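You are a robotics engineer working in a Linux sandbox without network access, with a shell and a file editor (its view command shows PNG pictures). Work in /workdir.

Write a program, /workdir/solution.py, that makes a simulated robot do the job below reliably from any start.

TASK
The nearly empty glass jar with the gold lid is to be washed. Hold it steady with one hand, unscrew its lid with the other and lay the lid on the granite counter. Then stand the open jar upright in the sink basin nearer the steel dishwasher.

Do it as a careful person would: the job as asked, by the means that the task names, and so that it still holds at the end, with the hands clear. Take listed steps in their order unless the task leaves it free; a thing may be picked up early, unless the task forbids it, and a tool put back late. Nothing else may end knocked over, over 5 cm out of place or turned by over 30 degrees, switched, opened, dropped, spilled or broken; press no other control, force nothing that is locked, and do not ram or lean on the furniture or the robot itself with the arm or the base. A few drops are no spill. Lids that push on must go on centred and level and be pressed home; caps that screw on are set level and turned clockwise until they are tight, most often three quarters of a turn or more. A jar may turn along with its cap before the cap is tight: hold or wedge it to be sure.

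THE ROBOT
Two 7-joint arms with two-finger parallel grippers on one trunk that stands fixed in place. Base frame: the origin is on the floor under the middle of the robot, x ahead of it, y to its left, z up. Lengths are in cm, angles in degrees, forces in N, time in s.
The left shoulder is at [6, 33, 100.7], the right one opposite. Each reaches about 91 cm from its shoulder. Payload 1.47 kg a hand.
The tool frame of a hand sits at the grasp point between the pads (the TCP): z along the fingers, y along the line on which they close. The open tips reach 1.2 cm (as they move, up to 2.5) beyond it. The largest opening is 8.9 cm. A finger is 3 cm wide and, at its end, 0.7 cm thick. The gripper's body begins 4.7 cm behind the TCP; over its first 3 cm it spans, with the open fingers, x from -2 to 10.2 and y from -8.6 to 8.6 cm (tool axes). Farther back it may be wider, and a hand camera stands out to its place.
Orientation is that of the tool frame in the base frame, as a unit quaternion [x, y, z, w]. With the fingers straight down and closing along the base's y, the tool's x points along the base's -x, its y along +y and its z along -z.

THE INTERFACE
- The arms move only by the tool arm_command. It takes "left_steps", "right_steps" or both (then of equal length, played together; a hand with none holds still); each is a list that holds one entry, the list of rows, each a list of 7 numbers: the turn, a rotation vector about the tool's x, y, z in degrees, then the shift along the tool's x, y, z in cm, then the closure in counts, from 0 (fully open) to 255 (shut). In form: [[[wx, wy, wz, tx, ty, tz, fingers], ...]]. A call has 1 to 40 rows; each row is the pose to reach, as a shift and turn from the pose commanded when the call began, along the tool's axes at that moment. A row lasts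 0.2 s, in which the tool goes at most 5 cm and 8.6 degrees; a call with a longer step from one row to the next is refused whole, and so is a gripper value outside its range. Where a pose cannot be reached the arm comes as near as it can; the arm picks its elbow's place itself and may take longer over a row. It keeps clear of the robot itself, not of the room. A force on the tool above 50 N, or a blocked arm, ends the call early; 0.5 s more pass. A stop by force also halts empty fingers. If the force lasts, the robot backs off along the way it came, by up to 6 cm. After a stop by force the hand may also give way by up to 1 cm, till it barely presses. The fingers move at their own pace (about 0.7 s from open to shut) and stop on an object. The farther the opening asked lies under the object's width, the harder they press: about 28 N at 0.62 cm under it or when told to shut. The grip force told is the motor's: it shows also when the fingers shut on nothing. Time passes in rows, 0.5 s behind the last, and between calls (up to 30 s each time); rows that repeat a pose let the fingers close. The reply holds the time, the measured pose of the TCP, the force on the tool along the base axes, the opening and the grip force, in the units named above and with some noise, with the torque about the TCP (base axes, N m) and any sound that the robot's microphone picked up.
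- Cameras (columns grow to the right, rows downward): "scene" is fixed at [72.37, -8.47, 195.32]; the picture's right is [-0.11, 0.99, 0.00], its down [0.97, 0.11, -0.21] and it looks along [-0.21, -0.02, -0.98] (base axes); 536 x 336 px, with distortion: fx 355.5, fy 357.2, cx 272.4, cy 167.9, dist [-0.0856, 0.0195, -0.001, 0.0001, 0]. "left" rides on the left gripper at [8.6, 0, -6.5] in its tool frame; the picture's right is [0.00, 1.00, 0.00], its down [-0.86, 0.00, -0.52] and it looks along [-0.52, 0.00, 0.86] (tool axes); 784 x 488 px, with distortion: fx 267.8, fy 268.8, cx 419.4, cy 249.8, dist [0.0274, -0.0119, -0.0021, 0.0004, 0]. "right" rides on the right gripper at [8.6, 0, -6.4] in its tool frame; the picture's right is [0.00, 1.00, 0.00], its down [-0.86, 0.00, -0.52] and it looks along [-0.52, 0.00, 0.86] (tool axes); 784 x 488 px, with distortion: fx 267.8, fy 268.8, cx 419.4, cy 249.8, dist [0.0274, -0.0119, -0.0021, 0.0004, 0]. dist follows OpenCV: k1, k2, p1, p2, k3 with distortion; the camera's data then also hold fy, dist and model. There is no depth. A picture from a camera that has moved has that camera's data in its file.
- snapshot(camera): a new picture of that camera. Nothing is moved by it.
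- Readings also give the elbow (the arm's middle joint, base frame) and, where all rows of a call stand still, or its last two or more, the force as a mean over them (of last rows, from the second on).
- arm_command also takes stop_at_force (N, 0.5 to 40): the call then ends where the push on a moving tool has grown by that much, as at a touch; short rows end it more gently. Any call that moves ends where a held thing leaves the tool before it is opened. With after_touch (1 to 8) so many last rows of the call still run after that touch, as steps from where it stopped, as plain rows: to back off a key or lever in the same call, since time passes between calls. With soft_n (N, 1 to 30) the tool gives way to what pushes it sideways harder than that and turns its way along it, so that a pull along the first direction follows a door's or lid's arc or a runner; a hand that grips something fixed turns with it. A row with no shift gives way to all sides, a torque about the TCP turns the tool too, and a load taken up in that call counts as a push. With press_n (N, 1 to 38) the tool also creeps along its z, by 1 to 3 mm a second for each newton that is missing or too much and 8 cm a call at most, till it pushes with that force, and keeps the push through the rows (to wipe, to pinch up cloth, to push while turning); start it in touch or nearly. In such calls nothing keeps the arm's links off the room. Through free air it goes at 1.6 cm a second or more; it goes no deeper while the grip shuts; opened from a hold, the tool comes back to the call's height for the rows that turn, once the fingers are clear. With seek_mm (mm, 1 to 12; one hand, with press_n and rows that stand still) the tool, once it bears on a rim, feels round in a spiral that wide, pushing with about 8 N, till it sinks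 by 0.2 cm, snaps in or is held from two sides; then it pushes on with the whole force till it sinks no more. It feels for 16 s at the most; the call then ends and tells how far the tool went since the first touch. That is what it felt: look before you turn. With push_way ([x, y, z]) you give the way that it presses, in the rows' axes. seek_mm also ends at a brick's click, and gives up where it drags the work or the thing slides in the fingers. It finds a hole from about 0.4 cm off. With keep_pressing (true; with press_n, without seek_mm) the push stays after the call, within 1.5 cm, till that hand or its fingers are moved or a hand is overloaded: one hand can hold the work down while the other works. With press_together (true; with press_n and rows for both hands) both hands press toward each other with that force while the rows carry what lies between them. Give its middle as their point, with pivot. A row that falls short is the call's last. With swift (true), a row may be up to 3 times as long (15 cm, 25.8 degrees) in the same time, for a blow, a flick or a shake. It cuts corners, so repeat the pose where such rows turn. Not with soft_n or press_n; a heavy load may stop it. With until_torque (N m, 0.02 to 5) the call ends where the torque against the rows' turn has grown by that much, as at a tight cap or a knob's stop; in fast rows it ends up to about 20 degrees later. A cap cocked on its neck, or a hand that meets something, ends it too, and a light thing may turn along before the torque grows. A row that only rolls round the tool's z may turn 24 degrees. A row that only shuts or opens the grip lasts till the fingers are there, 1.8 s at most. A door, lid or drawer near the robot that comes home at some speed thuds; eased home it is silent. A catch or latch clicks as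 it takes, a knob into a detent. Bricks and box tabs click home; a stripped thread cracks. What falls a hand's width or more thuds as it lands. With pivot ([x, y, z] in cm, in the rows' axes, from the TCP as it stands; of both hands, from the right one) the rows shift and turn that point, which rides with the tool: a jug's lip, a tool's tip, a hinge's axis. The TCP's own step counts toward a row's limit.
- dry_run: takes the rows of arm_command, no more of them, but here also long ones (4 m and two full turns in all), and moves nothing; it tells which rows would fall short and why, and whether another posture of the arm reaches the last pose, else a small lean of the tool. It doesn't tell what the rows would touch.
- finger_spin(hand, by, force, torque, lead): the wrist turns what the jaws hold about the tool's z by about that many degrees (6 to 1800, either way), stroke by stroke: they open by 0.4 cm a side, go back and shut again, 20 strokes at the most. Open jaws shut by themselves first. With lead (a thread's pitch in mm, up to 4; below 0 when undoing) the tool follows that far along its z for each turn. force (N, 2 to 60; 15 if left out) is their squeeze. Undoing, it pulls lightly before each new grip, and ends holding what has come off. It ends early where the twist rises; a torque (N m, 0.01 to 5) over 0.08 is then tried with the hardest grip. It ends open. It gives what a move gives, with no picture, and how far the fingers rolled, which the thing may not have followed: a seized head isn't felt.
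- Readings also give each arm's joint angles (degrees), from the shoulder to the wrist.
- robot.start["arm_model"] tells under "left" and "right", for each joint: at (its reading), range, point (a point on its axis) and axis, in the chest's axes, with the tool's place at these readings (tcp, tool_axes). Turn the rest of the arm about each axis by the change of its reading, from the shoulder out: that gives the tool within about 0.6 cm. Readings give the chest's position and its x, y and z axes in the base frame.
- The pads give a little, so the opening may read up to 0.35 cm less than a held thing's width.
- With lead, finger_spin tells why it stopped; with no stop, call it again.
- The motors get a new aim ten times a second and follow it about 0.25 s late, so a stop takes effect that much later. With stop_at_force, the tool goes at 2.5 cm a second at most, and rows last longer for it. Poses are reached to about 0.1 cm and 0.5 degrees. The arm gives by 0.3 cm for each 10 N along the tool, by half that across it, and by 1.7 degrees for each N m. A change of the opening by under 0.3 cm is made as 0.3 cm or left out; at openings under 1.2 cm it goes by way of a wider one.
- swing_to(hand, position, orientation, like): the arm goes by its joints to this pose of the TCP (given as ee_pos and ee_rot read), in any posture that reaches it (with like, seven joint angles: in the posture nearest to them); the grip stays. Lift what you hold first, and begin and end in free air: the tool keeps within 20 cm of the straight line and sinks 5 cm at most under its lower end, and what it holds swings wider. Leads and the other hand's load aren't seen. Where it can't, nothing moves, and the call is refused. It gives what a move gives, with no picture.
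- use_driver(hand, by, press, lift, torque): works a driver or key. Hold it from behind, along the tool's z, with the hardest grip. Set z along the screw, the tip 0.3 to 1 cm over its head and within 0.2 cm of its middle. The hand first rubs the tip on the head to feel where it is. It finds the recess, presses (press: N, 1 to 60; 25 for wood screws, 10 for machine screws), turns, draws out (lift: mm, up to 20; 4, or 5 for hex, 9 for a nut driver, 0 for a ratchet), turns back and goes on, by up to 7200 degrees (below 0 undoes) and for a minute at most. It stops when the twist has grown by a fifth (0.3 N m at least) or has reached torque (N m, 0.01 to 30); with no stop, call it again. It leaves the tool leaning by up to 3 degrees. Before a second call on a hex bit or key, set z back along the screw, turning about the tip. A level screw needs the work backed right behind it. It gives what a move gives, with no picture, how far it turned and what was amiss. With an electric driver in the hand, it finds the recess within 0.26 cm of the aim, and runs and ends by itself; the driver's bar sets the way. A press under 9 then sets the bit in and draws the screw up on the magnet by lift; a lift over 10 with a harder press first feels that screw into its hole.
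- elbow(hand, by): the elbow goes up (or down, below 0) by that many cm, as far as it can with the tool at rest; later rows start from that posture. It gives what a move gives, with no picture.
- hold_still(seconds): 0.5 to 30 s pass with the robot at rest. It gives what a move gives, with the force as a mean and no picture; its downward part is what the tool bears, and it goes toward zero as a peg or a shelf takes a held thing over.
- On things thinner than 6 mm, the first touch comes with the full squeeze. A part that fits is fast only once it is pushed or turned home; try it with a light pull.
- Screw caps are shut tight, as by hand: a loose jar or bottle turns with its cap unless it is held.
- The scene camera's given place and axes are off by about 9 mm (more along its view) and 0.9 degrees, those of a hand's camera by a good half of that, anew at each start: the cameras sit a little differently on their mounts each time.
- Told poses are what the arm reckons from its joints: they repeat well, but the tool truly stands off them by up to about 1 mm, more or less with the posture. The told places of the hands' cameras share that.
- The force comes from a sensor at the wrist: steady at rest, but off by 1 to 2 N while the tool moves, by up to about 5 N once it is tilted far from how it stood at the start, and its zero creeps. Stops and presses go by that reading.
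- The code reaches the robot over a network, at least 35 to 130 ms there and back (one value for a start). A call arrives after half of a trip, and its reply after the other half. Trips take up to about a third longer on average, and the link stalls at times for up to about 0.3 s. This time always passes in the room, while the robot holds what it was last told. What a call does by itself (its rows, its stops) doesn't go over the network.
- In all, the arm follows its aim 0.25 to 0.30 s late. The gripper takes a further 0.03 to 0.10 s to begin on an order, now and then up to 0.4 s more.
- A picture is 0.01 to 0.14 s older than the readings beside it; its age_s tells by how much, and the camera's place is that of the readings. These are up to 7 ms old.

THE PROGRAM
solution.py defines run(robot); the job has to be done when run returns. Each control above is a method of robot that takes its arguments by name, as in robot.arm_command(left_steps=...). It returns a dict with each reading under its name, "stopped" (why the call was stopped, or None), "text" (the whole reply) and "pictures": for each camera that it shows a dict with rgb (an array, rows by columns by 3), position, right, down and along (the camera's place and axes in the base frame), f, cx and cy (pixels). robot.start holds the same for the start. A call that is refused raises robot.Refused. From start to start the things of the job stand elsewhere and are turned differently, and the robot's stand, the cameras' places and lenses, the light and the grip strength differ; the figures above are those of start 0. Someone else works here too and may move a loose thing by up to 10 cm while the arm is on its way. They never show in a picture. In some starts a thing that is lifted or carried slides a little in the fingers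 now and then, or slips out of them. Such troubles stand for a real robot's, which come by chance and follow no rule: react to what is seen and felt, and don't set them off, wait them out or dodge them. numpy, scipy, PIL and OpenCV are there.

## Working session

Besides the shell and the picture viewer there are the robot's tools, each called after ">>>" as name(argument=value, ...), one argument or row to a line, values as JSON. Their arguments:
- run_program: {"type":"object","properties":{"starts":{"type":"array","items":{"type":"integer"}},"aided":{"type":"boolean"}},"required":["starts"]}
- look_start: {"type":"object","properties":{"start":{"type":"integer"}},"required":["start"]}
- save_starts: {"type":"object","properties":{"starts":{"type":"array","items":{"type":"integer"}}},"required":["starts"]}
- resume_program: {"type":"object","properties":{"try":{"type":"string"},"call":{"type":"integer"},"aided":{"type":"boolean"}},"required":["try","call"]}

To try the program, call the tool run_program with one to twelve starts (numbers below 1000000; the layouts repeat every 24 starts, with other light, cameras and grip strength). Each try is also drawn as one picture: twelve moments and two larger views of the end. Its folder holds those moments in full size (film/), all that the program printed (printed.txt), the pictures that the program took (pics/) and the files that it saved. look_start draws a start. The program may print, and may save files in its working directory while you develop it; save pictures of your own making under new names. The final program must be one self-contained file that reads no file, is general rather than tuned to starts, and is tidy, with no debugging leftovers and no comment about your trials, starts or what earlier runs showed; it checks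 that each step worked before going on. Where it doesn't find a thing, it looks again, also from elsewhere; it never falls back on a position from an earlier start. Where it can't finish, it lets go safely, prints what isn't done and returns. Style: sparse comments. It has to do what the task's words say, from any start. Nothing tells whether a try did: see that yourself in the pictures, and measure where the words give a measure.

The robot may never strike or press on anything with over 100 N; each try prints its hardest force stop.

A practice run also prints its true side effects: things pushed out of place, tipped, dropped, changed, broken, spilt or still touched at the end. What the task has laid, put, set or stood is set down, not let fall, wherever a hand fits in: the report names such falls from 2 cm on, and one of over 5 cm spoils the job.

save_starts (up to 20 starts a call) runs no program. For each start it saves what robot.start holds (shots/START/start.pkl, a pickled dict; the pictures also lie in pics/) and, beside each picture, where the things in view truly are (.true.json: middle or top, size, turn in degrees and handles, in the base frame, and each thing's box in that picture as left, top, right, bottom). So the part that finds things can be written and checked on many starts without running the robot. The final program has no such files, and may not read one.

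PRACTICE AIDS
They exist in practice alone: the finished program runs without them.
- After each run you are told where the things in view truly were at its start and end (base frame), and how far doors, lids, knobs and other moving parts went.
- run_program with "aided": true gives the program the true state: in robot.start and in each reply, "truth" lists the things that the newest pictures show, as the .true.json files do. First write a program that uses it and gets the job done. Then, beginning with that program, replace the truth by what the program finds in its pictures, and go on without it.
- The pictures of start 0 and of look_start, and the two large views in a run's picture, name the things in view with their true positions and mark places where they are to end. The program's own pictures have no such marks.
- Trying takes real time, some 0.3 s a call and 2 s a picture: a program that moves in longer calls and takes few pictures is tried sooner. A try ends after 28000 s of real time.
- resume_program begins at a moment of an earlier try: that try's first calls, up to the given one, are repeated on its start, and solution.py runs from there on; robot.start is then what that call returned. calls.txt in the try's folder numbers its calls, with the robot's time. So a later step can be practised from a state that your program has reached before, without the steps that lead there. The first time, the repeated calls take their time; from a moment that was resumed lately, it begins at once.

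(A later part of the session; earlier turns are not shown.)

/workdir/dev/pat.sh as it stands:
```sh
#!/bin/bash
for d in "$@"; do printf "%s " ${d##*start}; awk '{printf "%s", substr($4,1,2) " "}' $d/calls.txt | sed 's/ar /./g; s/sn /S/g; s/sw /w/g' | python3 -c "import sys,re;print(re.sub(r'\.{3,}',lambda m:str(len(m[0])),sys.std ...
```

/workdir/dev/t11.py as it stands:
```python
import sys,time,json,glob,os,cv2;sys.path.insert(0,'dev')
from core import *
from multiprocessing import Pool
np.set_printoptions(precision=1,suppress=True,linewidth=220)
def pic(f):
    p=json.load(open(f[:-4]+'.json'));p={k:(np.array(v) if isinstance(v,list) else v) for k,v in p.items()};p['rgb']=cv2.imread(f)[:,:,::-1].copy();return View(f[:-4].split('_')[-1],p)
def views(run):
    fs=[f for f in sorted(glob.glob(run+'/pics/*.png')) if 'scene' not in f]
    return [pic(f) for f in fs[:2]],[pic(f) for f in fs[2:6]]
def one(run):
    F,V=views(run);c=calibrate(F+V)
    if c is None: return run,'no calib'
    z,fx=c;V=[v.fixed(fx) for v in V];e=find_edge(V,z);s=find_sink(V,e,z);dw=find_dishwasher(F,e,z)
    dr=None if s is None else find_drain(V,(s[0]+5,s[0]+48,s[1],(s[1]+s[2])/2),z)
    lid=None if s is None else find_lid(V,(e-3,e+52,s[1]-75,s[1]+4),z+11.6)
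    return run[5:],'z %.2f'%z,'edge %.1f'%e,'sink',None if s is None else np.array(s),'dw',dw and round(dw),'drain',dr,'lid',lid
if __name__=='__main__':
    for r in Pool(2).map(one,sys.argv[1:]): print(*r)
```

>>> run_program(
  starts=[1036,1037,1038,1039,1040,1041,1042,1043,1044,1045,1046,1047],
)

```text
start 1036: the program ran to its end; ended at 168 s after 95 calls; force stops 0; side effects: none; picture: runs/032_start1036/film.png
truly, at the start (base frame, cm): apple butter jar middle [67.5, -25.0, 97.1], turned 40.0 degrees; disposer sink top [81.7, 12.5, 74.5], turned 0.0 degrees; lid middle [67.5, -25.0, 102.4], turned 40.0 degrees
truly, at the end (base frame, cm): apple butter jar middle [75.7, 4.4, 80.1], turned 69.0 degrees; disposer sink top [81.7, 12.5, 74.5], turned 0.0 degrees; lid middle [64.1, -33.4, 92.2], turned 7.0 degrees; yellow rag middle [72.4, 32.4, 91.5], its own corners [[64.3, 29.6, 88.4], [79.8, 29.4, 88.1], [80.4, 35.3, 89.6], [64.8, 35.6, 89.4]], 47% lying open; loofah scrubber middle [84.0, 32.6, 93.8]
truly, parts that move: disposer plate turns from 0 (shut) to 360 (open) degrees: 0 at the start, 0 to 0 on the way, 0 at the end
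Done: the lid lies on the counter and the open jar stands in the basin.

start 1037: the program ran to its end; ended at 166 s after 97 calls; force stops 0; side effects: none; picture: runs/032_start1037/film.png
truly, at the start (base frame, cm): apple butter jar middle [65.4, -27.8, 97.1], turned -168.0 degrees; disposer sink top [81.7, 17.5, 74.5], turned 0.0 degrees; lid middle [65.4, -27.8, 102.4], turned -168.0 degrees
truly, at the end (base frame, cm): apple butter jar middle [75.8, 9.5, 80.1], turned -130.0 degrees; disposer sink top [81.7, 17.5, 74.5], turned 0.0 degrees; lid middle [63.7, -28.7, 92.2], turned 166.0 degrees; yellow rag middle [72.4, 37.4, 91.5], its own corners [[64.3, 34.6, 88.4], [79.8, 34.4, 88.1], [80.4, 40.3, 89.6], [64.8, 40.6, 89.4]], 47% lying open; loofah scrubber middle [84.0, 37.6, 93.8]; faucet spout middle [102.4, 36.5, 100.8], turned to 33.0 degrees (shut -45.0, open 45.0); faucet lever middle [103.3, 37.5, 106.3], turned to -0.0 degrees (shut 0.0, open 28.0)
truly, parts that move: disposer plate turns from 0 (shut) to 360 (open) degrees: 0 at the start, 0 to 0 on the way, 0 at the end; faucet spout turns from -45 (shut) to 45 (open) degrees: 33 at the start, 33 to 33 on the way, 33 at the end; faucet lever turns from 0 (shut) to 28 (open) degrees: -0 at the start, -0 to -0 on the way, -0 at the end
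Done: the lid lies on the counter and the open jar stands in the basin.

start 1038: the program ran to its end; ended at 172 s after 98 calls; force stops 0; side effects: none; picture: runs/032_start1038/film.png
truly, at the start (base frame, cm): apple butter jar middle [74.6, -31.9, 97.1], turned -66.0 degrees; disposer sink top [81.7, 12.5, 74.5], turned 0.0 degrees
truly, at the end (base frame, cm): apple butter jar middle [76.2, 5.0, 80.1], turned -31.0 degrees; disposer sink top [81.7, 12.5, 74.5], turned 0.0 degrees; lid middle [64.3, -33.3, 92.2], turned -94.0 degrees; yellow rag middle [72.4, 32.4, 91.5], its own corners [[64.3, 29.6, 88.4], [79.8, 29.4, 88.1], [80.4, 35.3, 89.6], [64.8, 35.6, 89.4]], 47% lying open; hand soap pump middle [108.7, 1.1, 110.7], slid to -0.0 (shut 0.0, open 1.3); squeezed lemon half middle [104.7, -6.8, 94.3], turned -50.0 degrees; hand soap bottle middle [109.0, 0.5, 100.4], turned -62.0 degrees; paper towel roll middle [110.3, -19.2, 106.7], turned 0.0 degrees; dish foam bottle middle [118.2, 5.3, 102.7], turned -50.0 degrees
truly, parts that move: hand soap pump slides from 0 (shut) to 13 (open) mm: -0 at the start, -0 to -0 on the way, -0 at the end; disposer plate turns from 0 (shut) to 360 (open) degrees: 0 at the start, 0 to 0 on the way, 0 at the end; dish foam pump slides from 0 (shut) to 11 (open) mm: -0 at the start, -0 to -0 on the way, -0 at the end
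Done: the lid lies on the counter and the open jar stands in the basin.

start 1039: the program ran to its end; ended at 162 s after 94 calls; force stops 0; side effects: none; picture: runs/032_start1039/film.png
truly, at the start (base frame, cm): apple butter jar middle [60.7, -21.9, 97.1], turned 42.0 degrees; disposer sink top [81.7, 17.5, 74.5], turned 0.0 degrees; lid middle [60.7, -21.9, 102.4], turned 42.0 degrees
truly, at the end (base frame, cm): apple butter jar middle [75.8, 9.5, 80.1], turned 72.0 degrees; disposer sink top [81.7, 17.5, 74.5], turned 0.0 degrees; lid middle [64.2, -28.7, 92.2], turned 9.0 degrees; yellow rag middle [72.4, 37.4, 91.5], its own corners [[64.3, 34.6, 88.4], [79.8, 34.4, 88.1], [80.4, 40.3, 89.6], [64.8, 40.6, 89.4]], 47% lying open; loofah scrubber middle [84.0, 37.6, 93.8]; squeezed lemon half middle [104.7, -1.8, 94.3], turned -50.0 degrees; faucet spout middle [102.4, 36.5, 100.8], turned to 33.0 degrees (shut -45.0, open 45.0); paper towel roll middle [110.3, -14.2, 106.7], turned 0.0 degrees
truly, parts that move: disposer plate turns from 0 (shut) to 360 (open) degrees: 0 at the start, 0 to 0 on the way, 0 at the end; faucet spout turns from -45 (shut) to 45 (open) degrees: 33 at the start, 33 to 33 on the way, 33 at the end
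Done: the lid lies on the counter and the open jar stands in the basin.

start 1040: the program ran to its end; ended at 177 s after 98 calls; force stops 0; side effects: none; picture: runs/032_start1040/film.png
truly, at the start (base frame, cm): apple butter jar middle [69.9, -38.4, 97.1], turned -121.0 degrees; disposer sink top [81.7, 17.5, 74.5], turned 0.0 degrees
truly, at the end (base frame, cm): apple butter jar middle [75.6, 9.5, 80.1], turned -66.0 degrees; disposer sink top [81.7, 17.5, 74.5], turned 0.0 degrees; lid middle [63.6, -28.5, 92.2], turned -132.0 degrees; yellow rag middle [72.4, 37.4, 91.5], its own corners [[64.3, 34.6, 88.4], [79.8, 34.4, 88.1], [80.4, 40.3, 89.6], [64.8, 40.6, 89.4]], 47% lying open; loofah scrubber middle [84.0, 37.6, 93.8]; hand soap pump middle [108.7, 6.1, 110.7], slid to -0.0 (shut 0.0, open 1.3); squeezed lemon half middle [104.7, -1.8, 94.3], turned -50.0 degrees; hand soap bottle middle [109.0, 5.5, 100.4], turned -62.0 degrees; faucet spout middle [102.4, 36.5, 100.8], turned to 33.0 degrees (shut -45.0, open 45.0); paper towel roll middle [110.3, -14.2, 106.7], turned 0.0 degrees
truly, parts that move: hand soap pump slides from 0 (shut) to 13 (open) mm: -0 at the start, -0 to -0 on the way, -0 at the end; disposer plate turns from 0 (shut) to 360 (open) degrees: 0 at the start, 0 to 0 on the way, 0 at the end; faucet spout turns from -45 (shut) to 45 (open) degrees: 33 at the start, 33 to 33 on the way, 33 at the end
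Done: the lid lies on the counter and the open jar stands in the basin.

start 1041: the program ran to its end; ended at 174 s after 95 calls; force stops 0; side effects: none; picture: runs/032_start1041/film.png
truly, at the start (base frame, cm): apple butter jar middle [70.6, -20.9, 97.1], turned -27.0 degrees; disposer sink top [81.7, 12.5, 74.5], turned 0.0 degrees; lid middle [70.6, -20.9, 102.4], turned -27.0 degrees
truly, at the end (base frame, cm): apple butter jar middle [75.9, 4.4, 80.1], turned -3.0 degrees; disposer sink top [81.7, 12.5, 74.5], turned 0.0 degrees; lid middle [64.2, -33.9, 92.2], turned -63.0 degrees; yellow rag middle [72.4, 32.4, 91.5], its own corners [[64.3, 29.6, 88.4], [79.8, 29.4, 88.1], [80.4, 35.3, 89.6], [64.8, 35.6, 89.4]], 47% lying open; loofah scrubber middle [84.0, 32.6, 93.8]; squeezed lemon half middle [104.7, -6.8, 94.3], turned -50.0 degrees; paper towel roll middle [110.3, -19.2, 106.7], turned 0.0 degrees
truly, parts that move: disposer plate turns from 0 (shut) to 360 (open) degrees: 0 at the start, 0 to 0 on the way, 0 at the end
Done: the lid lies on the counter and the open jar stands in the basin.

start 1042: the program ran to its end; ended at 171 s after 97 calls; force stops 0; side effects: none; picture: runs/032_start1042/film.png
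truly, at the start (base frame, cm): apple butter jar middle [72.3, -24.7, 97.1], turned 22.0 degrees; disposer sink top [81.7, 17.5, 74.5], turned 0.0 degrees; lid middle [72.3, -24.7, 102.4], turned 22.0 degrees
truly, at the end (base frame, cm): apple butter jar middle [75.7, 9.5, 80.1], turned 58.0 degrees; disposer sink top [81.7, 17.5, 74.5], turned 0.0 degrees; lid middle [63.1, -28.8, 92.2], turned -7.0 degrees; yellow rag middle [72.4, 37.4, 91.5], its own corners [[64.3, 34.6, 88.4], [79.8, 34.4, 88.1], [80.4, 40.3, 89.6], [64.8, 40.6, 89.4]], 47% lying open; loofah scrubber middle [84.0, 37.6, 93.8]; faucet spout middle [102.4, 36.5, 100.8], turned to 33.0 degrees (shut -45.0, open 45.0); faucet lever middle [103.3, 37.5, 106.3], turned to -0.0 degrees (shut 0.0, open 28.0)
truly, parts that move: disposer plate turns from 0 (shut) to 360 (open) degrees: 0 at the start, 0 to 0 on the way, 0 at the end; faucet spout turns from -45 (shut) to 45 (open) degrees: 33 at the start, 33 to 33 on the way, 33 at the end; faucet lever turns from 0 (shut) to 28 (open) degrees: -0 at the start, -0 to -0 on the way, -0 at the end
Done: the lid lies on the counter and the open jar stands in the basin.

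start 1043: the program ran to its end; ended at 177 s after 97 calls; force stops 0; side effects: none; picture: runs/032_start1043/film.png
truly, at the start (base frame, cm): apple butter jar middle [82.5, -14.0, 97.1], turned -159.0 degrees; disposer sink top [81.7, 17.5, 74.5], turned 0.0 degrees
truly, at the end (base frame, cm): apple butter jar middle [75.7, 9.5, 80.1], turned -131.0 degrees; disposer sink top [81.7, 17.5, 74.5], turned 0.0 degrees; lid middle [64.1, -28.8, 92.2], turned 166.0 degrees; yellow rag middle [72.4, 37.4, 91.5], its own corners [[64.3, 34.6, 88.4], [79.8, 34.4, 88.1], [80.4, 40.3, 89.6], [64.8, 40.6, 89.4]], 47% lying open; loofah scrubber middle [84.0, 37.6, 93.8]; hand soap pump middle [108.7, 6.1, 110.7], slid to -0.0 (shut 0.0, open 1.3); squeezed lemon half middle [104.7, -1.8, 94.3], turned -50.0 degrees; hand soap bottle middle [109.0, 5.5, 100.4], turned -62.0 degrees; faucet spout middle [102.4, 36.5, 100.8], turned to 33.0 degrees (shut -45.0, open 45.0); faucet lever middle [103.3, 37.5, 106.3], turned to -0.0 degrees (shut 0.0, open 28.0)
truly, parts that move: hand soap pump slides from 0 (shut) to 13 (open) mm: -0 at the start, -0 to -0 on the way, -0 at the end; disposer plate turns from 0 (shut) to 360 (open) degrees: 0 at the start, 0 to 0 on the way, 0 at the end; faucet spout turns from -45 (shut) to 45 (open) degrees: 33 at the start, 33 to 33 on the way, 33 at the end; faucet lever turns from 0 (shut) to 28 (open) degrees: -0 at the start, -0 to -0 on the way, -0 at the end
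Done: the lid lies on the counter and the open jar stands in the basin.

start 1044: the program ran to its end; ended at 210 s after 121 calls; force stops 0; side effects: none; picture: runs/032_start1044/film.png
truly, at the start (base frame, cm): apple butter jar middle [72.4, -42.8, 97.1], turned -134.0 degrees; disposer sink top [81.7, 12.5, 74.5], turned 0.0 degrees; lid middle [72.4, -42.8, 102.4], turned -134.0 degrees
truly, at the end (base frame, cm): apple butter jar middle [75.7, 4.5, 80.1], turned -95.0 degrees; disposer sink top [81.7, 12.5, 74.5], turned 0.0 degrees; lid middle [64.4, -33.6, 92.2], turned -161.0 degrees; yellow rag middle [72.4, 32.4, 91.5], its own corners [[64.3, 29.6, 88.4], [79.8, 29.4, 88.1], [80.4, 35.3, 89.6], [64.8, 35.6, 89.4]], 47% lying open; hand soap pump middle [108.7, 1.1, 110.7], slid to -0.0 (shut 0.0, open 1.3); squeezed lemon half middle [104.7, -6.8, 94.3], turned -50.0 degrees; hand soap bottle middle [109.0, 0.5, 100.4], turned -62.0 degrees; paper towel roll middle [110.3, -19.2, 106.7], turned 0.0 degrees; dish foam bottle middle [118.2, 5.3, 102.7], turned -50.0 degrees
truly, parts that move: hand soap pump slides from 0 (shut) to 13 (open) mm: -0 at the start, -0 to -0 on the way, -0 at the end; disposer plate turns from 0 (shut) to 360 (open) degrees: 0 at the start, 0 to 0 on the way, 0 at the end
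Done: the lid lies on the counter and the open jar stands in the basin.

start 1045: the program ran to its end; ended at 169 s after 95 calls; force stops 0; side effects: none; picture: runs/032_start1045/film.png
truly, at the start (base frame, cm): apple butter jar middle [62.3, -36.9, 97.1], turned -80.0 degrees; disposer sink top [81.7, 7.5, 74.5], turned 0.0 degrees; lid middle [62.3, -36.9, 102.4], turned -80.0 degrees
truly, at the end (base frame, cm): apple butter jar middle [75.7, -0.5, 80.1], turned -44.0 degrees; disposer sink top [81.7, 7.5, 74.5], turned 0.0 degrees; lid middle [64.1, -38.1, 92.2], turned -107.0 degrees; yellow rag middle [72.4, 27.4, 91.5], its own corners [[64.3, 24.6, 88.4], [79.8, 24.4, 88.1], [80.4, 30.3, 89.6], [64.8, 30.6, 89.4]], 47% lying open; loofah scrubber middle [84.0, 27.6, 93.8]; faucet spout middle [102.4, 26.5, 100.8], turned to 33.0 degrees (shut -45.0, open 45.0); faucet lever middle [103.3, 27.5, 106.3], turned to -0.0 degrees (shut 0.0, open 28.0)
truly, parts that move: disposer plate turns from 0 (shut) to 360 (open) degrees: 0 at the start, 0 to 0 on the way, 0 at the end; faucet spout turns from -45 (shut) to 45 (open) degrees: 33 at the start, 33 to 33 on the way, 33 at the end; faucet lever turns from 0 (shut) to 28 (open) degrees: -0 at the start, -0 to -0 on the way, -0 at the end
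Done: the lid lies on the counter and the open jar stands in the basin.

start 1046: the program ran to its end; ended at 168 s after 96 calls; force stops 0; side effects: none; picture: runs/032_start1046/film.png
truly, at the start (base frame, cm): apple butter jar middle [74.3, -25.0, 97.1], turned -44.0 degrees; disposer sink top [81.7, 7.5, 74.5], turned 0.0 degrees
truly, at the end (base frame, cm): apple butter jar middle [75.9, -0.6, 80.1], turned -19.0 degrees; disposer sink top [81.7, 7.5, 74.5], turned 0.0 degrees; lid middle [63.5, -38.2, 92.2], turned -81.0 degrees; yellow rag middle [72.4, 27.4, 91.5], its own corners [[64.3, 24.6, 88.4], [79.8, 24.4, 88.1], [80.4, 30.3, 89.6], [64.8, 30.6, 89.4]], 47% lying open; loofah scrubber middle [84.0, 27.6, 93.8]; faucet spout middle [102.4, 26.5, 100.8], turned to 33.0 degrees (shut -45.0, open 45.0); faucet lever middle [103.3, 27.5, 106.3], turned to -0.0 degrees (shut 0.0, open 28.0)
truly, parts that move: disposer plate turns from 0 (shut) to 360 (open) degrees: 0 at the start, 0 to 0 on the way, 0 at the end; faucet spout turns from -45 (shut) to 45 (open) degrees: 33 at the start, 33 to 33 on the way, 33 at the end; faucet lever turns from 0 (shut) to 28 (open) degrees: -0 at the start, -0 to -0 on the way, -0 at the end
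Done: the lid lies on the counter and the open jar stands in the basin.

start 1047: the program ran to its end; ended at 184 s after 107 calls; force stops 0; side effects: none; picture: runs/032_start1047/film.png
truly, at the start (base frame, cm): apple butter jar middle [68.2, -25.7, 97.1], turned -161.0 degrees; disposer sink top [81.7, 12.5, 74.5], turned 0.0 degrees; lid middle [68.2, -25.7, 102.4], turned -161.0 degrees
truly, at the end (base frame, cm): apple butter jar middle [76.0, 4.5, 80.1], turned -128.0 degrees; disposer sink top [81.7, 12.5, 74.5], turned 0.0 degrees; lid middle [63.7, -33.7, 92.2], turned 166.0 degrees; yellow rag middle [72.4, 32.4, 91.5], its own corners [[64.3, 29.6, 88.4], [79.8, 29.4, 88.1], [80.4, 35.3, 89.6], [64.8, 35.6, 89.4]], 47% lying open; loofah scrubber middle [84.0, 32.6, 93.8]; hand soap pump middle [108.7, 1.1, 110.7], slid to -0.0 (shut 0.0, open 1.3); squeezed lemon half middle [104.7, -6.8, 94.3], turned -50.0 degrees; hand soap bottle middle [109.0, 0.5, 100.4], turned -62.0 degrees; faucet spout middle [102.4, 31.5, 100.8], turned to 33.0 degrees (shut -45.0, open 45.0); paper towel roll middle [110.3, -19.2, 106.7], turned 0.0 degrees
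truly, parts that move: hand soap pump slides from 0 (shut) to 13 (open) mm: -0 at the start, -0 to -0 on the way, -0 at the end; disposer plate turns from 0 (shut) to 360 (open) degrees: 0 at the start, 0 to 0 on the way, 0 at the end; faucet spout turns from -45 (shut) to 45 (open) degrees: 33 at the start, 33 to 33 on the way, 33 at the end
Done: the lid lies on the counter and the open jar stands in the basin.
```

>>> run_program(
  starts=[1048,1049,1050,1051,1052,1053,1054,1055,1056,1057,1058,1059],
)

```text
start 1048: the program ran to its end; ended at 202 s after 122 calls; force stops 0; side effects: none; picture: runs/033_start1048/film.png
truly, at the start (base frame, cm): apple butter jar middle [71.7, -30.6, 97.1], turned 113.0 degrees; disposer sink top [81.7, 7.5, 74.5], turned 0.0 degrees; lid middle [71.7, -30.6, 102.4], turned 112.0 degrees
truly, at the end (base frame, cm): apple butter jar middle [75.8, -0.4, 80.1], turned 138.0 degrees; disposer sink top [81.7, 7.5, 74.5], turned 0.0 degrees; lid middle [63.4, -38.6, 92.2], turned 74.0 degrees; yellow rag middle [72.4, 27.4, 91.5], its own corners [[64.3, 24.6, 88.4], [79.8, 24.4, 88.1], [80.4, 30.3, 89.6], [64.8, 30.6, 89.4]], 47% lying open; hand soap pump middle [108.7, -3.9, 110.7], slid to -0.0 (shut 0.0, open 1.3); squeezed lemon half middle [104.7, -11.8, 94.3], turned -50.0 degrees; hand soap bottle middle [109.0, -4.5, 100.4], turned -62.0 degrees; paper towel roll middle [110.3, -24.2, 106.7], turned 0.0 degrees; dish foam bottle middle [118.2, 0.3, 102.7], turned -50.0 degrees
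truly, parts that move: hand soap pump slides from 0 (shut) to 13 (open) mm: -0 at the start, -0 to -0 on the way, -0 at the end; disposer plate turns from 0 (shut) to 360 (open) degrees: 0 at the start, 0 to 0 on the way, 0 at the end
Done: the lid lies on the counter and the open jar stands in the basin.

start 1049: the program ran to its end; ended at 187 s after 111 calls; force stops 0; side effects: none; picture: runs/033_start1049/film.png
truly, at the start (base frame, cm): apple butter jar middle [85.4, -24.4, 97.1], turned -41.0 degrees; disposer sink top [81.7, 7.5, 74.5], turned 0.0 degrees
truly, at the end (base frame, cm): apple butter jar middle [75.7, -0.5, 80.1], turned -12.0 degrees; disposer sink top [81.7, 7.5, 74.5], turned 0.0 degrees; lid middle [63.9, -38.7, 92.2], turned -78.0 degrees; yellow rag middle [72.4, 27.4, 91.5], its own corners [[64.3, 24.6, 88.4], [79.8, 24.4, 88.1], [80.4, 30.3, 89.6], [64.8, 30.6, 89.4]], 47% lying open; loofah scrubber middle [84.0, 27.6, 93.8]; hand soap pump middle [108.7, -3.9, 110.7], slid to -0.0 (shut 0.0, open 1.3); squeezed lemon half middle [104.7, -11.8, 94.3], turned -50.0 degrees; hand soap bottle middle [109.0, -4.5, 100.4], turned -62.0 degrees; faucet spout middle [102.4, 26.5, 100.8], turned to 33.0 degrees (shut -45.0, open 45.0); faucet lever middle [103.3, 27.5, 106.3], turned to -0.0 degrees (shut 0.0, open 28.0); paper towel roll middle [110.3, -24.2, 106.7], turned 0.0 degrees; dish foam bottle middle [118.2, 0.3, 102.7], turned -50.0 degrees
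truly, parts that move: hand soap pump slides from 0 (shut) to 13 (open) mm: -0 at the start, -0 to -0 on the way, -0 at the end; dish foam pump slides from 0 (shut) to 11 (open) mm: -0 at the start, -0 to -0 on the way, -0 at the end; disposer plate turns from 0 (shut) to 360 (open) degrees: 0 at the start, 0 to 0 on the way, 0 at the end; faucet spout turns from -45 (shut) to 45 (open) degrees: 33 at the start, 33 to 33 on the way, 33 at the end; faucet lever turns from 0 (shut) to 28 (open) degrees: -0 at the start, -0 to -0 on the way, -0 at the end
Done: the lid lies on the counter and the open jar stands in the basin.

start 1050: the program ran to its end; ended at 183 s after 105 calls; force stops 0; side effects: none; picture: runs/033_start1050/film.png
truly, at the start (base frame, cm): apple butter jar middle [68.8, -27.0, 97.1], turned 50.0 degrees; disposer sink top [81.7, 12.5, 74.5], turned 0.0 degrees; dishwasher cycle button middle [51.4, -70.5, 82.9], slid to -0.0 (shut 0.0, open 0.2)
truly, at the end (base frame, cm): apple butter jar middle [75.7, 4.4, 80.1], turned 78.0 degrees; disposer sink top [81.7, 12.5, 74.5], turned 0.0 degrees; lid middle [63.3, -33.7, 92.2], turned 20.0 degrees; yellow rag middle [72.4, 32.4, 91.5], its own corners [[64.3, 29.6, 88.4], [79.8, 29.4, 88.1], [80.4, 35.3, 89.6], [64.8, 35.6, 89.4]], 47% lying open; loofah scrubber middle [84.0, 32.6, 93.8]; hand soap pump middle [108.7, 1.1, 110.7], slid to -0.0 (shut 0.0, open 1.3); squeezed lemon half middle [104.7, -6.8, 94.3], turned -50.0 degrees; hand soap bottle middle [109.0, 0.5, 100.4], turned -62.0 degrees; faucet spout middle [102.4, 31.5, 100.8], turned to 33.0 degrees (shut -45.0, open 45.0); paper towel roll middle [110.3, -19.2, 106.7], turned 0.0 degrees
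truly, parts that move: dishwasher cycle button slides from 0 (shut) to 2 (open) mm: -0 at the start, -0 to -0 on the way, -0 at the end; hand soap pump slides from 0 (shut) to 13 (open) mm: -0 at the start, -0 to -0 on the way, -0 at the end; disposer plate turns from 0 (shut) to 360 (open) degrees: 0 at the start, 0 to 0 on the way, 0 at the end; faucet spout turns from -45 (shut) to 45 (open) degrees: 33 at the start, 33 to 33 on the way, 33 at the end
Done: the lid lies on the counter and the open jar stands in the basin.

start 1051: the program ran to its end; ended at 176 s after 99 calls; force stops 0; side effects: none; picture: runs/033_start1051/film.png
truly, at the start (base frame, cm): apple butter jar middle [87.8, -25.2, 97.1], turned 20.0 degrees; disposer sink top [81.7, 17.5, 74.5], turned 0.0 degrees
truly, at the end (base frame, cm): apple butter jar middle [75.5, 9.5, 80.1], turned 56.0 degrees; disposer sink top [81.7, 17.5, 74.5], turned 0.0 degrees; lid middle [63.7, -29.3, 92.2], turned -6.0 degrees; yellow rag middle [72.4, 37.4, 91.5], its own corners [[64.3, 34.6, 88.4], [79.8, 34.4, 88.1], [80.4, 40.3, 89.6], [64.8, 40.6, 89.4]], 47% lying open; loofah scrubber middle [84.0, 37.6, 93.8]; hand soap pump middle [108.7, 6.1, 110.7], slid to -0.0 (shut 0.0, open 1.3); squeezed lemon half middle [104.7, -1.8, 94.3], turned -50.0 degrees; hand soap bottle middle [109.0, 5.5, 100.4], turned -62.0 degrees; faucet spout middle [102.4, 36.5, 100.8], turned to 33.0 degrees (shut -45.0, open 45.0); faucet lever middle [103.3, 37.5, 106.3], turned to -0.0 degrees (shut 0.0, open 28.0); paper towel roll middle [110.3, -14.2, 106.7], turned 0.0 degrees
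truly, parts that move: hand soap pump slides from 0 (shut) to 13 (open) mm: -0 at the start, -0 to -0 on the way, -0 at the end; spray bottle trigger turns from 0 (shut) to 20 (open) degrees: -0 at the start, -0 to -0 on the way, -0 at the end; disposer plate turns from 0 (shut) to 360 (open) degrees: 0 at the start, 0 to 0 on the way, 0 at the end; faucet spout turns from -45 (shut) to 45 (open) degrees: 33 at the start, 33 to 33 on the way, 33 at the end; faucet lever turns from 0 (shut) to 28 (open) degrees: -0 at the start, -0 to -0 on the way, -0 at the end
Done: the lid lies on the counter and the open jar stands in the basin.

start 1052: the program ran to its end; ended at 171 s after 95 calls; force stops 0; side effects: none; picture: runs/033_start1052/film.png
truly, at the start (base frame, cm): apple butter jar middle [84.3, -25.9, 97.1], turned -38.0 degrees; disposer sink top [81.7, 17.5, 74.5], turned 0.0 degrees; dishwasher cycle button middle [51.4, -65.5, 82.9], slid to -0.0 (shut 0.0, open 0.2)
truly, at the end (base frame, cm): apple butter jar middle [75.7, 9.5, 80.1], turned -1.0 degrees; disposer sink top [81.7, 17.5, 74.5], turned 0.0 degrees; lid middle [63.8, -28.8, 92.2], turned -65.0 degrees; yellow rag middle [72.4, 37.4, 91.5], its own corners [[64.3, 34.6, 88.4], [79.8, 34.4, 88.1], [80.4, 40.3, 89.6], [64.8, 40.6, 89.4]], 47% lying open; loofah scrubber middle [84.0, 37.6, 93.8]; hand soap pump middle [108.7, 6.1, 110.7], slid to -0.0 (shut 0.0, open 1.3); squeezed lemon half middle [104.7, -1.8, 94.3], turned -50.0 degrees; hand soap bottle middle [109.0, 5.5, 100.4], turned -62.0 degrees; faucet spout middle [102.4, 36.5, 100.8], turned to 33.0 degrees (shut -45.0, open 45.0); faucet lever middle [103.3, 37.5, 106.3], turned to -0.0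 degrees (shut 0.0, open 28.0)
truly, parts that move: dishwasher cycle button slides from 0 (shut) to 2 (open) mm: -0 at the start, -0 to -0 on the way, -0 at the end; hand soap pump slides from 0 (shut) to 13 (open) mm: -0 at the start, -0 to -0 on the way, -0 at the end; disposer plate turns from 0 (shut) to 360 (open) degrees: 0 at the start, 0 to 0 on the way, 0 at the end; faucet spout turns from -45 (shut) to 45 (open) degrees: 33 at the start, 33 to 33 on the way, 33 at the end; faucet lever turns from 0 (shut) to 28 (open) degrees: -0 at the start, -0 to -0 on the way, -0 at the end
Done: the lid lies on the counter and the open jar stands in the basin.

start 1053: the program ran to its end; ended at 177 s after 100 calls; force stops 0; side effects: none; picture: runs/033_start1053/film.png
truly, at the start (base frame, cm): apple butter jar middle [90.4, -25.7, 97.1], turned 95.0 degrees; disposer sink top [81.7, 12.5, 74.5], turned 0.0 degrees
truly, at the end (base frame, cm): apple butter jar middle [76.2, 4.5, 80.1], turned 127.0 degrees; disposer sink top [81.7, 12.5, 74.5], turned 0.0 degrees; lid middle [64.1, -33.6, 92.2], turned 64.0 degrees; yellow rag middle [72.4, 32.4, 91.5], its own corners [[64.3, 29.6, 88.4], [79.8, 29.4, 88.1], [80.4, 35.3, 89.6], [64.8, 35.6, 89.4]], 47% lying open; hand soap pump middle [108.7, 1.1, 110.7], slid to -0.0 (shut 0.0, open 1.3); squeezed lemon half middle [104.7, -6.8, 94.3], turned -50.0 degrees; hand soap bottle middle [109.0, 0.5, 100.4], turned -62.0 degrees; paper towel roll middle [110.3, -19.2, 106.7], turned 0.0 degrees; dish foam bottle middle [118.2, 5.3, 102.7], turned -50.0 degrees
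truly, parts that move: hand soap pump slides from 0 (shut) to 13 (open) mm: -0 at the start, -0 to -0 on the way, -0 at the end; spray bottle trigger turns from 0 (shut) to 20 (open) degrees: -0 at the start, -0 to -0 on the way, -0 at the end; disposer plate turns from 0 (shut) to 360 (open) degrees: 0 at the start, 0 to 0 on the way, 0 at the end
Done: the lid lies on the counter and the open jar stands in the basin.

start 1054: the program ran to its end; ended at 175 s after 97 calls; force stops 0; side effects: none; picture: runs/033_start1054/film.png
truly, at the start (base frame, cm): apple butter jar middle [80.1, -28.5, 97.1], turned -49.0 degrees; disposer sink top [81.7, 7.5, 74.5], turned 0.0 degrees
truly, at the end (base frame, cm): apple butter jar middle [75.6, -0.6, 80.1], turned -15.0 degrees; disposer sink top [81.7, 7.5, 74.5], turned 0.0 degrees; lid middle [64.5, -38.2, 92.2], turned -84.0 degrees; yellow rag middle [72.4, 27.4, 91.5], its own corners [[64.3, 24.6, 88.4], [79.8, 24.4, 88.1], [80.4, 30.3, 89.6], [64.8, 30.6, 89.4]], 47% lying open; loofah scrubber middle [84.0, 27.6, 93.8]; faucet spout middle [102.4, 26.5, 100.8], turned to 33.0 degrees (shut -45.0, open 45.0)
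truly, parts that move: hand soap pump slides from 0 (shut) to 13 (open) mm: -0 at the start, -0 to -0 on the way, -0 at the end; disposer plate turns from 0 (shut) to 360 (open) degrees: 0 at the start, 0 to 0 on the way, 0 at the end; faucet spout turns from -45 (shut) to 45 (open) degrees: 33 at the start, 33 to 33 on the way, 33 at the end
Done: the lid lies on the counter and the open jar stands in the basin.

start 1055: the program ran to its end; ended at 205 s after 122 calls; force stops 0; side effects: none; picture: runs/033_start1055/film.png
truly, at the start (base frame, cm): apple butter jar middle [73.6, -25.2, 97.1], turned 0.0 degrees; disposer sink top [81.7, 17.5, 74.5], turned 0.0 degrees
truly, at the end (base frame, cm): apple butter jar middle [75.7, 9.5, 80.1], turned 26.0 degrees; disposer sink top [81.7, 17.5, 74.5], turned 0.0 degrees; lid middle [63.8, -28.5, 92.2], turned -28.0 degrees; yellow rag middle [72.4, 37.4, 91.5], its own corners [[64.3, 34.6, 88.4], [79.8, 34.4, 88.1], [80.4, 40.3, 89.6], [64.8, 40.6, 89.4]], 47% lying open; loofah scrubber middle [84.0, 37.6, 93.8]; hand soap pump middle [108.7, 6.1, 110.7], slid to -0.0 (shut 0.0, open 1.3); squeezed lemon half middle [104.7, -1.8, 94.3], turned -50.0 degrees; hand soap bottle middle [109.0, 5.5, 100.4], turned -62.0 degrees; faucet spout middle [102.4, 36.5, 100.8], turned to 33.0 degrees (shut -45.0, open 45.0); paper towel roll middle [110.3, -14.2, 106.7], turned 0.0 degrees
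truly, parts that move: hand soap pump slides from 0 (shut) to 13 (open) mm: -0 at the start, -0 to -0 on the way, -0 at the end; disposer plate turns from 0 (shut) to 360 (open) degrees: 0 at the start, 0 to 0 on the way, 0 at the end; faucet spout turns from -45 (shut) to 45 (open) degrees: 33 at the start, 33 to 33 on the way, 33 at the end
Done: the lid lies on the counter and the open jar stands in the basin.

start 1056: the program ran to its end; ended at 159 s after 93 calls; force stops 0; side effects: none; picture: runs/033_start1056/film.png
truly, at the start (base frame, cm): apple butter jar middle [61.0, -26.4, 97.1], turned 103.0 degrees; disposer sink top [81.7, 7.5, 74.5], turned 0.0 degrees; lid middle [61.0, -26.4, 102.4], turned 103.0 degrees
truly, at the end (base frame, cm): apple butter jar middle [75.9, -0.5, 80.1], turned 128.0 degrees; disposer sink top [81.7, 7.5, 74.5], turned 0.0 degrees; lid middle [64.2, -38.0, 92.2], turned 65.0 degrees; yellow rag middle [72.4, 27.4, 91.5], its own corners [[64.3, 24.6, 88.4], [79.8, 24.4, 88.1], [80.4, 30.3, 89.6], [64.8, 30.6, 89.4]], 47% lying open; loofah scrubber middle [84.0, 27.6, 93.8]; hand soap pump middle [108.7, -3.9, 110.7], slid to -0.0 (shut 0.0, open 1.3); squeezed lemon half middle [104.7, -11.8, 94.3], turned -50.0 degrees; hand soap bottle middle [109.0, -4.5, 100.4], turned -62.0 degrees; faucet spout middle [102.4, 26.5, 100.8], turned to 33.0 degrees (shut -45.0, open 45.0); faucet lever middle [103.3, 27.5, 106.3], turned to -0.0 degrees (shut 0.0, open 28.0)
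truly, parts that move: hand soap pump slides from 0 (shut) to 13 (open) mm: -0 at the start, -0 to -0 on the way, -0 at the end; disposer plate turns from 0 (shut) to 360 (open) degrees: 0 at the start, 0 to 0 on the way, 0 at the end; faucet spout turns from -45 (shut) to 45 (open) degrees: 33 at the start, 33 to 33 on the way, 33 at the end; faucet lever turns from 0 (shut) to 28 (open) degrees: -0 at the start, -0 to -0 on the way, -0 at the end
Done: the lid lies on the counter and the open jar stands in the basin.

start 1057: the program ran to its end; ended at 168 s after 96 calls; force stops 0; side effects: none; picture: runs/033_start1057/film.png
truly, at the start (base frame, cm): apple butter jar middle [68.9, -22.5, 97.1], turned -96.0 degrees; disposer sink top [81.7, 12.5, 74.5], turned 0.0 degrees
truly, at the end (base frame, cm): apple butter jar middle [76.4, 5.0, 80.1], turned -66.0 degrees; disposer sink top [81.7, 12.5, 74.5], turned 0.0 degrees; lid middle [64.4, -33.1, 92.2], turned -130.0 degrees; yellow rag middle [72.4, 32.4, 91.5], its own corners [[64.3, 29.6, 88.4], [79.8, 29.4, 88.1], [80.4, 35.3, 89.6], [64.8, 35.6, 89.4]], 47% lying open; loofah scrubber middle [84.0, 32.6, 93.8]; faucet spout middle [102.4, 31.5, 100.8], turned to 33.0 degrees (shut -45.0, open 45.0); faucet lever middle [103.3, 32.5, 106.3], turned to -0.0 degrees (shut 0.0, open 28.0)
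truly, parts that move: disposer plate turns from 0 (shut) to 360 (open) degrees: 0 at the start, 0 to 0 on the way, 0 at the end; faucet spout turns from -45 (shut) to 45 (open) degrees: 33 at the start, 33 to 33 on the way, 33 at the end; faucet lever turns from 0 (shut) to 28 (open) degrees: -0 at the start, -0 to -0 on the way, -0 at the end
Done: the lid lies on the counter and the open jar stands in the basin.

start 1058: the program ran to its end; ended at 169 s after 98 calls; force stops 0; side effects: none; picture: runs/033_start1058/film.png
truly, at the start (base frame, cm): apple butter jar middle [72.5, -35.4, 97.1], turned -46.0 degrees; disposer sink top [81.7, 12.5, 74.5], turned 0.0 degrees
truly, at the end (base frame, cm): apple butter jar middle [76.1, 4.3, 80.1], turned -7.0 degrees; disposer sink top [81.7, 12.5, 74.5], turned 0.0 degrees; lid middle [63.5, -33.9, 92.2], turned -71.0 degrees; yellow rag middle [72.4, 32.4, 91.5], its own corners [[64.3, 29.6, 88.4], [79.8, 29.4, 88.1], [80.4, 35.3, 89.6], [64.8, 35.6, 89.4]], 47% lying open; loofah scrubber middle [84.0, 32.6, 93.8]; hand soap pump middle [108.7, 1.1, 110.7], slid to -0.0 (shut 0.0, open 1.3); squeezed lemon half middle [104.7, -6.8, 94.3], turned -50.0 degrees; hand soap bottle middle [109.0, 0.5, 100.4], turned -62.0 degrees; paper towel roll middle [110.3, -19.2, 106.7], turned 0.0 degrees
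truly, parts that move: hand soap pump slides from 0 (shut) to 13 (open) mm: -0 at the start, -0 to -0 on the way, -0 at the end; disposer plate turns from 0 (shut) to 360 (open) degrees: 0 at the start, 0 to 0 on the way, 0 at the end
Done: the lid lies on the counter and the open jar stands in the basin.

start 1059: the program ran to its end; ended at 189 s after 111 calls; force stops 0; side effects: none; picture: runs/033_start1059/film.png
truly, at the start (base frame, cm): apple butter jar middle [69.9, -35.9, 97.1], turned 38.0 degrees; disposer sink top [81.7, 12.5, 74.5], turned 0.0 degrees; lid middle [69.9, -35.9, 102.4], turned 38.0 degrees
truly, at the end (base frame, cm): apple butter jar middle [76.0, 4.5, 80.1], turned 82.0 degrees; disposer sink top [81.7, 12.5, 74.5], turned 0.0 degrees; lid middle [64.0, -32.9, 92.2], turned 19.0 degrees; yellow rag middle [72.4, 32.4, 91.5], its own corners [[64.3, 29.6, 88.4], [79.8, 29.4, 88.1], [80.4, 35.3, 89.6], [64.8, 35.6, 89.4]], 47% lying open; loofah scrubber middle [84.0, 32.6, 93.8]; hand soap pump middle [108.7, 1.1, 110.7], slid to -0.0 (shut 0.0, open 1.3); squeezed lemon half middle [104.7, -6.8, 94.3], turned -50.0 degrees; hand soap bottle middle [109.0, 0.5, 100.4], turned -62.0 degrees; paper towel roll middle [110.3, -19.2, 106.7], turned 0.0 degrees; dish foam bottle middle [118.2, 5.3, 102.7], turned -50.0 degrees
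truly, parts that move: hand soap pump slides from 0 (shut) to 13 (open) mm: -0 at the start, -0 to -0 on the way, -0 at the end; disposer plate turns from 0 (shut) to 360 (open) degrees: 0 at the start, 0 to 0 on the way, 0 at the end
Done: the lid lies on the counter and the open jar stands in the basin.
```

```bash
cd /workdir && bash dev/pat.sh runs/032_* runs/033_* | cut -c1-120; python3 dev/t14.py runs/025_start102* runs/032_* runs/033_* | awk '$2 ~ /left/ && $4 > 0.2 {printf "%s:%s ", $1, $4}'
```

```text
1036 wSwSwSwSw.S.S12w.wS.S.S..S30w.S4S18S.S
1037 wSwSwSwSw.S.S13w.wS.S.S..S30w.S4S19S.S
1038 wSwSwSwSw.S.S14w.wS.S.S..S30w.S4S19S.S
1039 wSwSwSwSw.S.S11w.wS.S.S..S30w.S4S18S.S
1040 wSwSwSwSw.S.S15w.wS.S.S..S30w.S4S18S.S
1041 wSwSwSwSw.S.S12w.wS.S.S..S30w.S4S18S.S
1042 wSwSwSwSw.S.S13w.wS.S.S..S30w.S4S19S.S
1043 wSwSwSwSw.S.S14w.wS.S.S..S30w.S4S18S.S
1044 wSwSwSwSw.S.S10w.S.S13w.wS.S.S..S30w.S4S9S18S.S
1045 wSwSwSwSw.S.S12w.wS.S.S..S30w.S4S18S.S
1046 wSwSwSwSw.S.S13w.wS.S.S..S30w.S4S18S.S
1047 wSwSwSwSw.S.S12w.wS.S.S..S30w.S4S10S19S.S
1048 wSwSwSwSw.S.S10w.S.S9w.S.S10w.wS.S.S..S30w.S4S18S.S
1049 wSwSwSwSw.S.S10w.S.S13w.wS.S.S..S30w.S4S18S.S
1050 wSwSwSwSw.S.S12w.wS.S.S..S30w.S4S9S18S.S
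1051 wSwSwSwSw.S.S16w.wS.S.S..S30w.S4S18S.S
1052 wSwSwSwSw.S.S15w.wS.S.S..S30w.S4S15S.S
1053 wSwSwSwSw.S.S16w.wS.S.S..S30w.S4S19S.S
1054 wSwSwSwSw.S.S14w.wS.S.S..S30w.S4S18S.S
1055 wSwSwSwSw.S.S9w.S.S12w.wS.S.S..S30w.S4S11S19S.S
1056 wSwSwSwSw.S.S10w.wS.S.S..S30w.S4S18S.S
1057 wSwSwSwSw.S.S12w.wS.S.S..S30w.S4S19S.S
1058 wSwSwSwSw.S.S14w.wS.S.S..S30w.S4S19S.S
1059 wSwSwSwSw.S.S8w.S.S14w.wS.S.S..S30w.S4S19S.S
1024:0.66 1025:0.69 1026:0.58 1027:0.75 1028:0.38 1029:0.46 1036:0.65 1037:0.71 1038:0.81 1039:0.72 1040:0.68 1041:0.66 1042:0.73 1043:0.64 1044:0.67 1045:0.71 1046:0.72 1047:0.63 1048:0.80 1049:0.61 1050:0.75 1051:0.60 1052:0.76 1053:0.65 1054:0.70 1055:0.82 1056:0.67 1057:0.43 1058:0.71 1059:0.76 
```

```bash
cd /workdir && for s in 1052; do tail -20 runs/033_start$s/calls.txt | awk '{printf "%s:%s%s ", $1,$2,substr($4,1,1)}'; echo; done; for d in 032_start1047 033_start1050 033_start1055; do echo $d; tail -36 runs/$d/calls.txt | head -16 | awk '{printf "%s:%s%s ", $1,$2,substr($4,1,1)}'; echo; done; for d in 032_start1044 033_start1048 033_start1049 033_start1059; do echo $d; sed -n 12,26p runs/$d/calls.txt | awk '{printf "%s:%s%s ", $1,$2,substr($4,1,1)}'; echo; done
cat > dev/peek.py <<'EOF'
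def run(robot):
    s = robot.start
    for h in ('left', 'right'):
        print(h, s[h + '_ee_pos'], s[h + '_force'], s[h + '_opening'])
    print((s.get('stopped') or '')[:90], [l for l in s['text'].split('\n') if 'heard' in l])
    r = robot.snapshot(camera='scene')
    print([(t['name'], t['centre'], t.get('tilt')) for t in r.get('truth', []) if t['name'] in ('lid', 'apple butter jar')])
EOF
```

```text
76:131.9a 77:132.0s 78:133.1a 79:136.1a 80:137.6a 81:139.4a 82:142.0a 83:144.5a 84:147.1a 85:149.7a 86:152.3a 87:154.9a 88:157.0a 89:164.8a 90:166.1a 91:167.1a 92:168.4a 93:168.5s 94:170.6a 95:170.6s 
032_start1047
72:120.1a 73:121.3a 74:121.3s 75:122.5a 76:125.5a 77:127.2a 78:129.0a 79:131.5a 80:133.8a 81:137.6a 82:138.6a 83:139.6a 84:141.0a 85:141.1s 86:142.4a 87:145.3a 
033_start1050
70:120.1a 71:121.5a 72:123.7a 73:124.9a 74:124.9s 75:126.2a 76:129.2a 77:130.9a 78:132.5a 79:134.4a 80:136.0a 81:137.1a 82:138.1a 83:139.5a 84:139.6s 85:140.9a 
033_start1055
87:136.8a 88:136.9s 89:138.0a 90:140.9a 91:142.4a 92:144.2a 93:146.8a 94:149.3a 95:151.1a 96:156.5a 97:157.5a 98:158.5a 99:159.9a 100:159.9s 101:161.4a 102:164.4a 
032_start1044
12:19.1a 13:19.2s 14:21.2a 15:22.8a 16:24.0a 17:26.6a 18:29.6a 19:30.8a 20:31.8a 21:33.4a 22:34.6a 23:36.0a 24:37.1s 25:38.5a 26:38.6s 
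033_start1048
12:16.5a 13:16.6s 14:18.5a 15:20.2a 16:21.6a 17:23.9a 18:26.3a 19:27.5a 20:28.6a 21:30.2a 22:31.4a 23:32.8a 24:33.7s 25:35.1a 26:35.2s 
033_start1049
12:16.5a 13:16.6s 14:18.6a 15:20.3a 16:21.5a 17:24.1a 18:26.7a 19:28.0a 20:28.9a 21:30.5a 22:31.7a 23:33.5a 24:34.6s 25:36.2a 26:36.2s 
033_start1059
12:16.3a 13:16.4s 14:18.2a 15:20.0a 16:22.0a 17:23.3a 18:24.3a 19:26.0a 20:27.2a 21:28.8a 22:29.7s 23:31.1a 24:31.2s 25:32.5a 26:32.5s 
```

```bash
cd /workdir && cp dev/peek.py solution.py
```

```text
(no output)
```

>>> resume_program(
  try="033_start1052",
  call=88,
  aided=true,
)

```text
start 1052: the program ran to its end; ended at 157 s after 1 calls; force stops 0; side effects: apple butter jar is still touched; picture: runs/034_start1052/film.png
truly, at the start (base frame, cm): apple butter jar middle [84.3, -25.9, 97.1], turned -38.0 degrees; disposer sink top [81.7, 17.5, 74.5], turned 0.0 degrees; dishwasher cycle button middle [51.4, -65.5, 82.9], slid to -0.0 (shut 0.0, open 0.2)
truly, at the end (base frame, cm): apple butter jar middle [75.7, 9.5, 95.7], turned -1.0 degrees; disposer sink top [81.7, 17.5, 74.5], turned 0.0 degrees; lid middle [63.8, -28.8, 92.2], turned -65.0 degrees; yellow rag middle [72.4, 37.4, 91.5], its own corners [[64.3, 34.6, 88.4], [79.8, 34.4, 88.1], [80.4, 40.3, 89.6], [64.8, 40.6, 89.4]], 47% lying open; loofah scrubber middle [84.0, 37.6, 93.8]; squeezed lemon half middle [104.7, -1.8, 94.3], turned -50.0 degrees; hand soap bottle middle [109.0, 5.5, 100.4], turned -62.0 degrees; hand soap pump middle [108.7, 6.1, 110.7], slid to -0.0 (shut 0.0, open 1.3); disposer plate middle [81.7, 17.5, 61.5], turned to 0.0 degrees (shut 0.0, open 360.0); faucet spout middle [102.4, 36.5, 100.8], turned to 33.0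 degrees (shut -45.0, open 45.0); faucet lever middle [103.3, 37.5, 106.3], turned to -0.0 degrees (shut 0.0, open 28.0); dish foam bottle middle [118.2, 10.3, 102.7], turned -50.0 degrees; paper towel roll middle [110.3, -14.2, 106.7], turned 0.0 degrees
truly, parts that move: dishwasher cycle button slides from 0 (shut) to 2 (open) mm: -0 at the start, -0 to -0 on the way, -0 at the end; hand soap pump slides from 0 (shut) to 13 (open) mm: -0 at the start, -0 to -0 on the way, -0 at the end; disposer plate turns from 0 (shut) to 360 (open) degrees: 0 at the start, 0 to 0 on the way, 0 at the end; faucet spout turns from -45 (shut) to 45 (open) degrees: 33 at the start, 33 to 33 on the way, 33 at the end; faucet lever turns from 0 (shut) to 28 (open) degrees: -0 at the start, -0 to -0 on the way, -0 at the end
left [75.39, 9.61, 97.76] [-0.1, -0.3, -0.9] 7.0
right [55.73, -30.52, 112.46] [0.5, -0.2, -0.2] 8.88
 []
[('apple butter jar', [75.7, 9.5, 95.7], 0), ('lid', [63.8, -28.8, 92.2], 0)]
```

>>> resume_program(
  try="032_start1047",
  call=80,
  aided=true,
)

```text
start 1047: the program ran to its end; ended at 134 s after 1 calls; force stops 0; side effects: apple butter jar is still touched; picture: runs/035_start1047/film.png
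truly, at the start (base frame, cm): apple butter jar middle [68.2, -25.7, 97.1], turned -161.0 degrees; disposer sink top [81.7, 12.5, 74.5], turned 0.0 degrees; lid middle [68.2, -25.7, 102.4], turned -161.0 degrees
truly, at the end (base frame, cm): apple butter jar middle [62.5, -13.4, 97.3], turned -145.0 degrees; disposer sink top [81.7, 12.5, 74.5], turned 0.0 degrees; lid middle [63.7, -33.7, 92.2], turned 166.0 degrees; squeezed lemon half middle [104.7, -6.8, 94.3], turned -50.0 degrees
truly, parts that move: dishwasher cycle button slides from 0 (shut) to 2 (open) mm: -0 at the start, -0 to -0 on the way, -0 at the end
left [62.23, -13.13, 101.98] [0.5, 0.7, 3.0] 6.85
right [55.69, -35.47, 112.43] [-0.8, 0.4, -0.2] 8.88
stopped in row 8 (left hand): the force on the tool changed by as much as was asked; the c []
[('apple butter jar', [62.5, -13.4, 97.3], 3), ('lid', [63.7, -33.7, 92.2], 0)]
```

>>> resume_program(
  try="033_start1049",
  call=17,
  aided=true,
)

```text
start 1049: the program ran to its end; ended at 24 s after 1 calls; force stops 0; side effects: apple butter jar is still touched; picture: runs/036_start1049/film.png
truly, at the start (base frame, cm): apple butter jar middle [85.4, -24.4, 97.1], turned -41.0 degrees; disposer sink top [81.7, 7.5, 74.5], turned 0.0 degrees
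truly, at the end (base frame, cm): apple butter jar middle [80.9, -24.5, 98.6], turned -41.0 degrees; disposer sink top [81.7, 7.5, 74.5], turned 0.0 degrees; lid middle [80.9, -24.5, 103.9], turned -41.0 degrees; squeezed lemon half middle [104.7, -11.8, 94.3], turned -50.0 degrees; paper towel roll middle [110.3, -24.2, 106.7], turned 0.0 degrees; hand soap bottle middle [109.0, -4.5, 100.4], turned -62.0 degrees; yellow rag middle [72.4, 27.4, 91.5], its own corners [[64.3, 24.6, 88.4], [79.8, 24.4, 88.1], [80.4, 30.3, 89.6], [64.8, 30.6, 89.4]], 47% lying open; hand soap pump middle [108.7, -3.9, 110.7], slid to -0.0 (shut 0.0, open 1.3); spray bottle middle [118.0, -17.0, 107.6], turned -53.0 degrees; loofah scrubber middle [84.0, 27.6, 93.8]
truly, parts that move: hand soap pump slides from 0 (shut) to 13 (open) mm: -0 at the start, -0 to -0 on the way, -0 at the end; dish foam pump slides from 0 (shut) to 11 (open) mm: -0 at the start, -0 to -0 on the way, -0 at the end
left [52.01, 18.0, 118.99] [0.0, 0.1, -0.2] 8.88
right [80.22, -24.59, 100.64] [-0.1, -0.7, -2.0] 6.96
 []
[('apple butter jar', [80.9, -24.5, 98.6], 0), ('lid', [80.9, -24.5, 103.9], 0)]
```

```bash
cd /workdir && cp dev/core.py solution.py && cmp solution.py runs/033_start1059/solution.py && echo "identical to the tested version"
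```

```text
identical to the tested version
```

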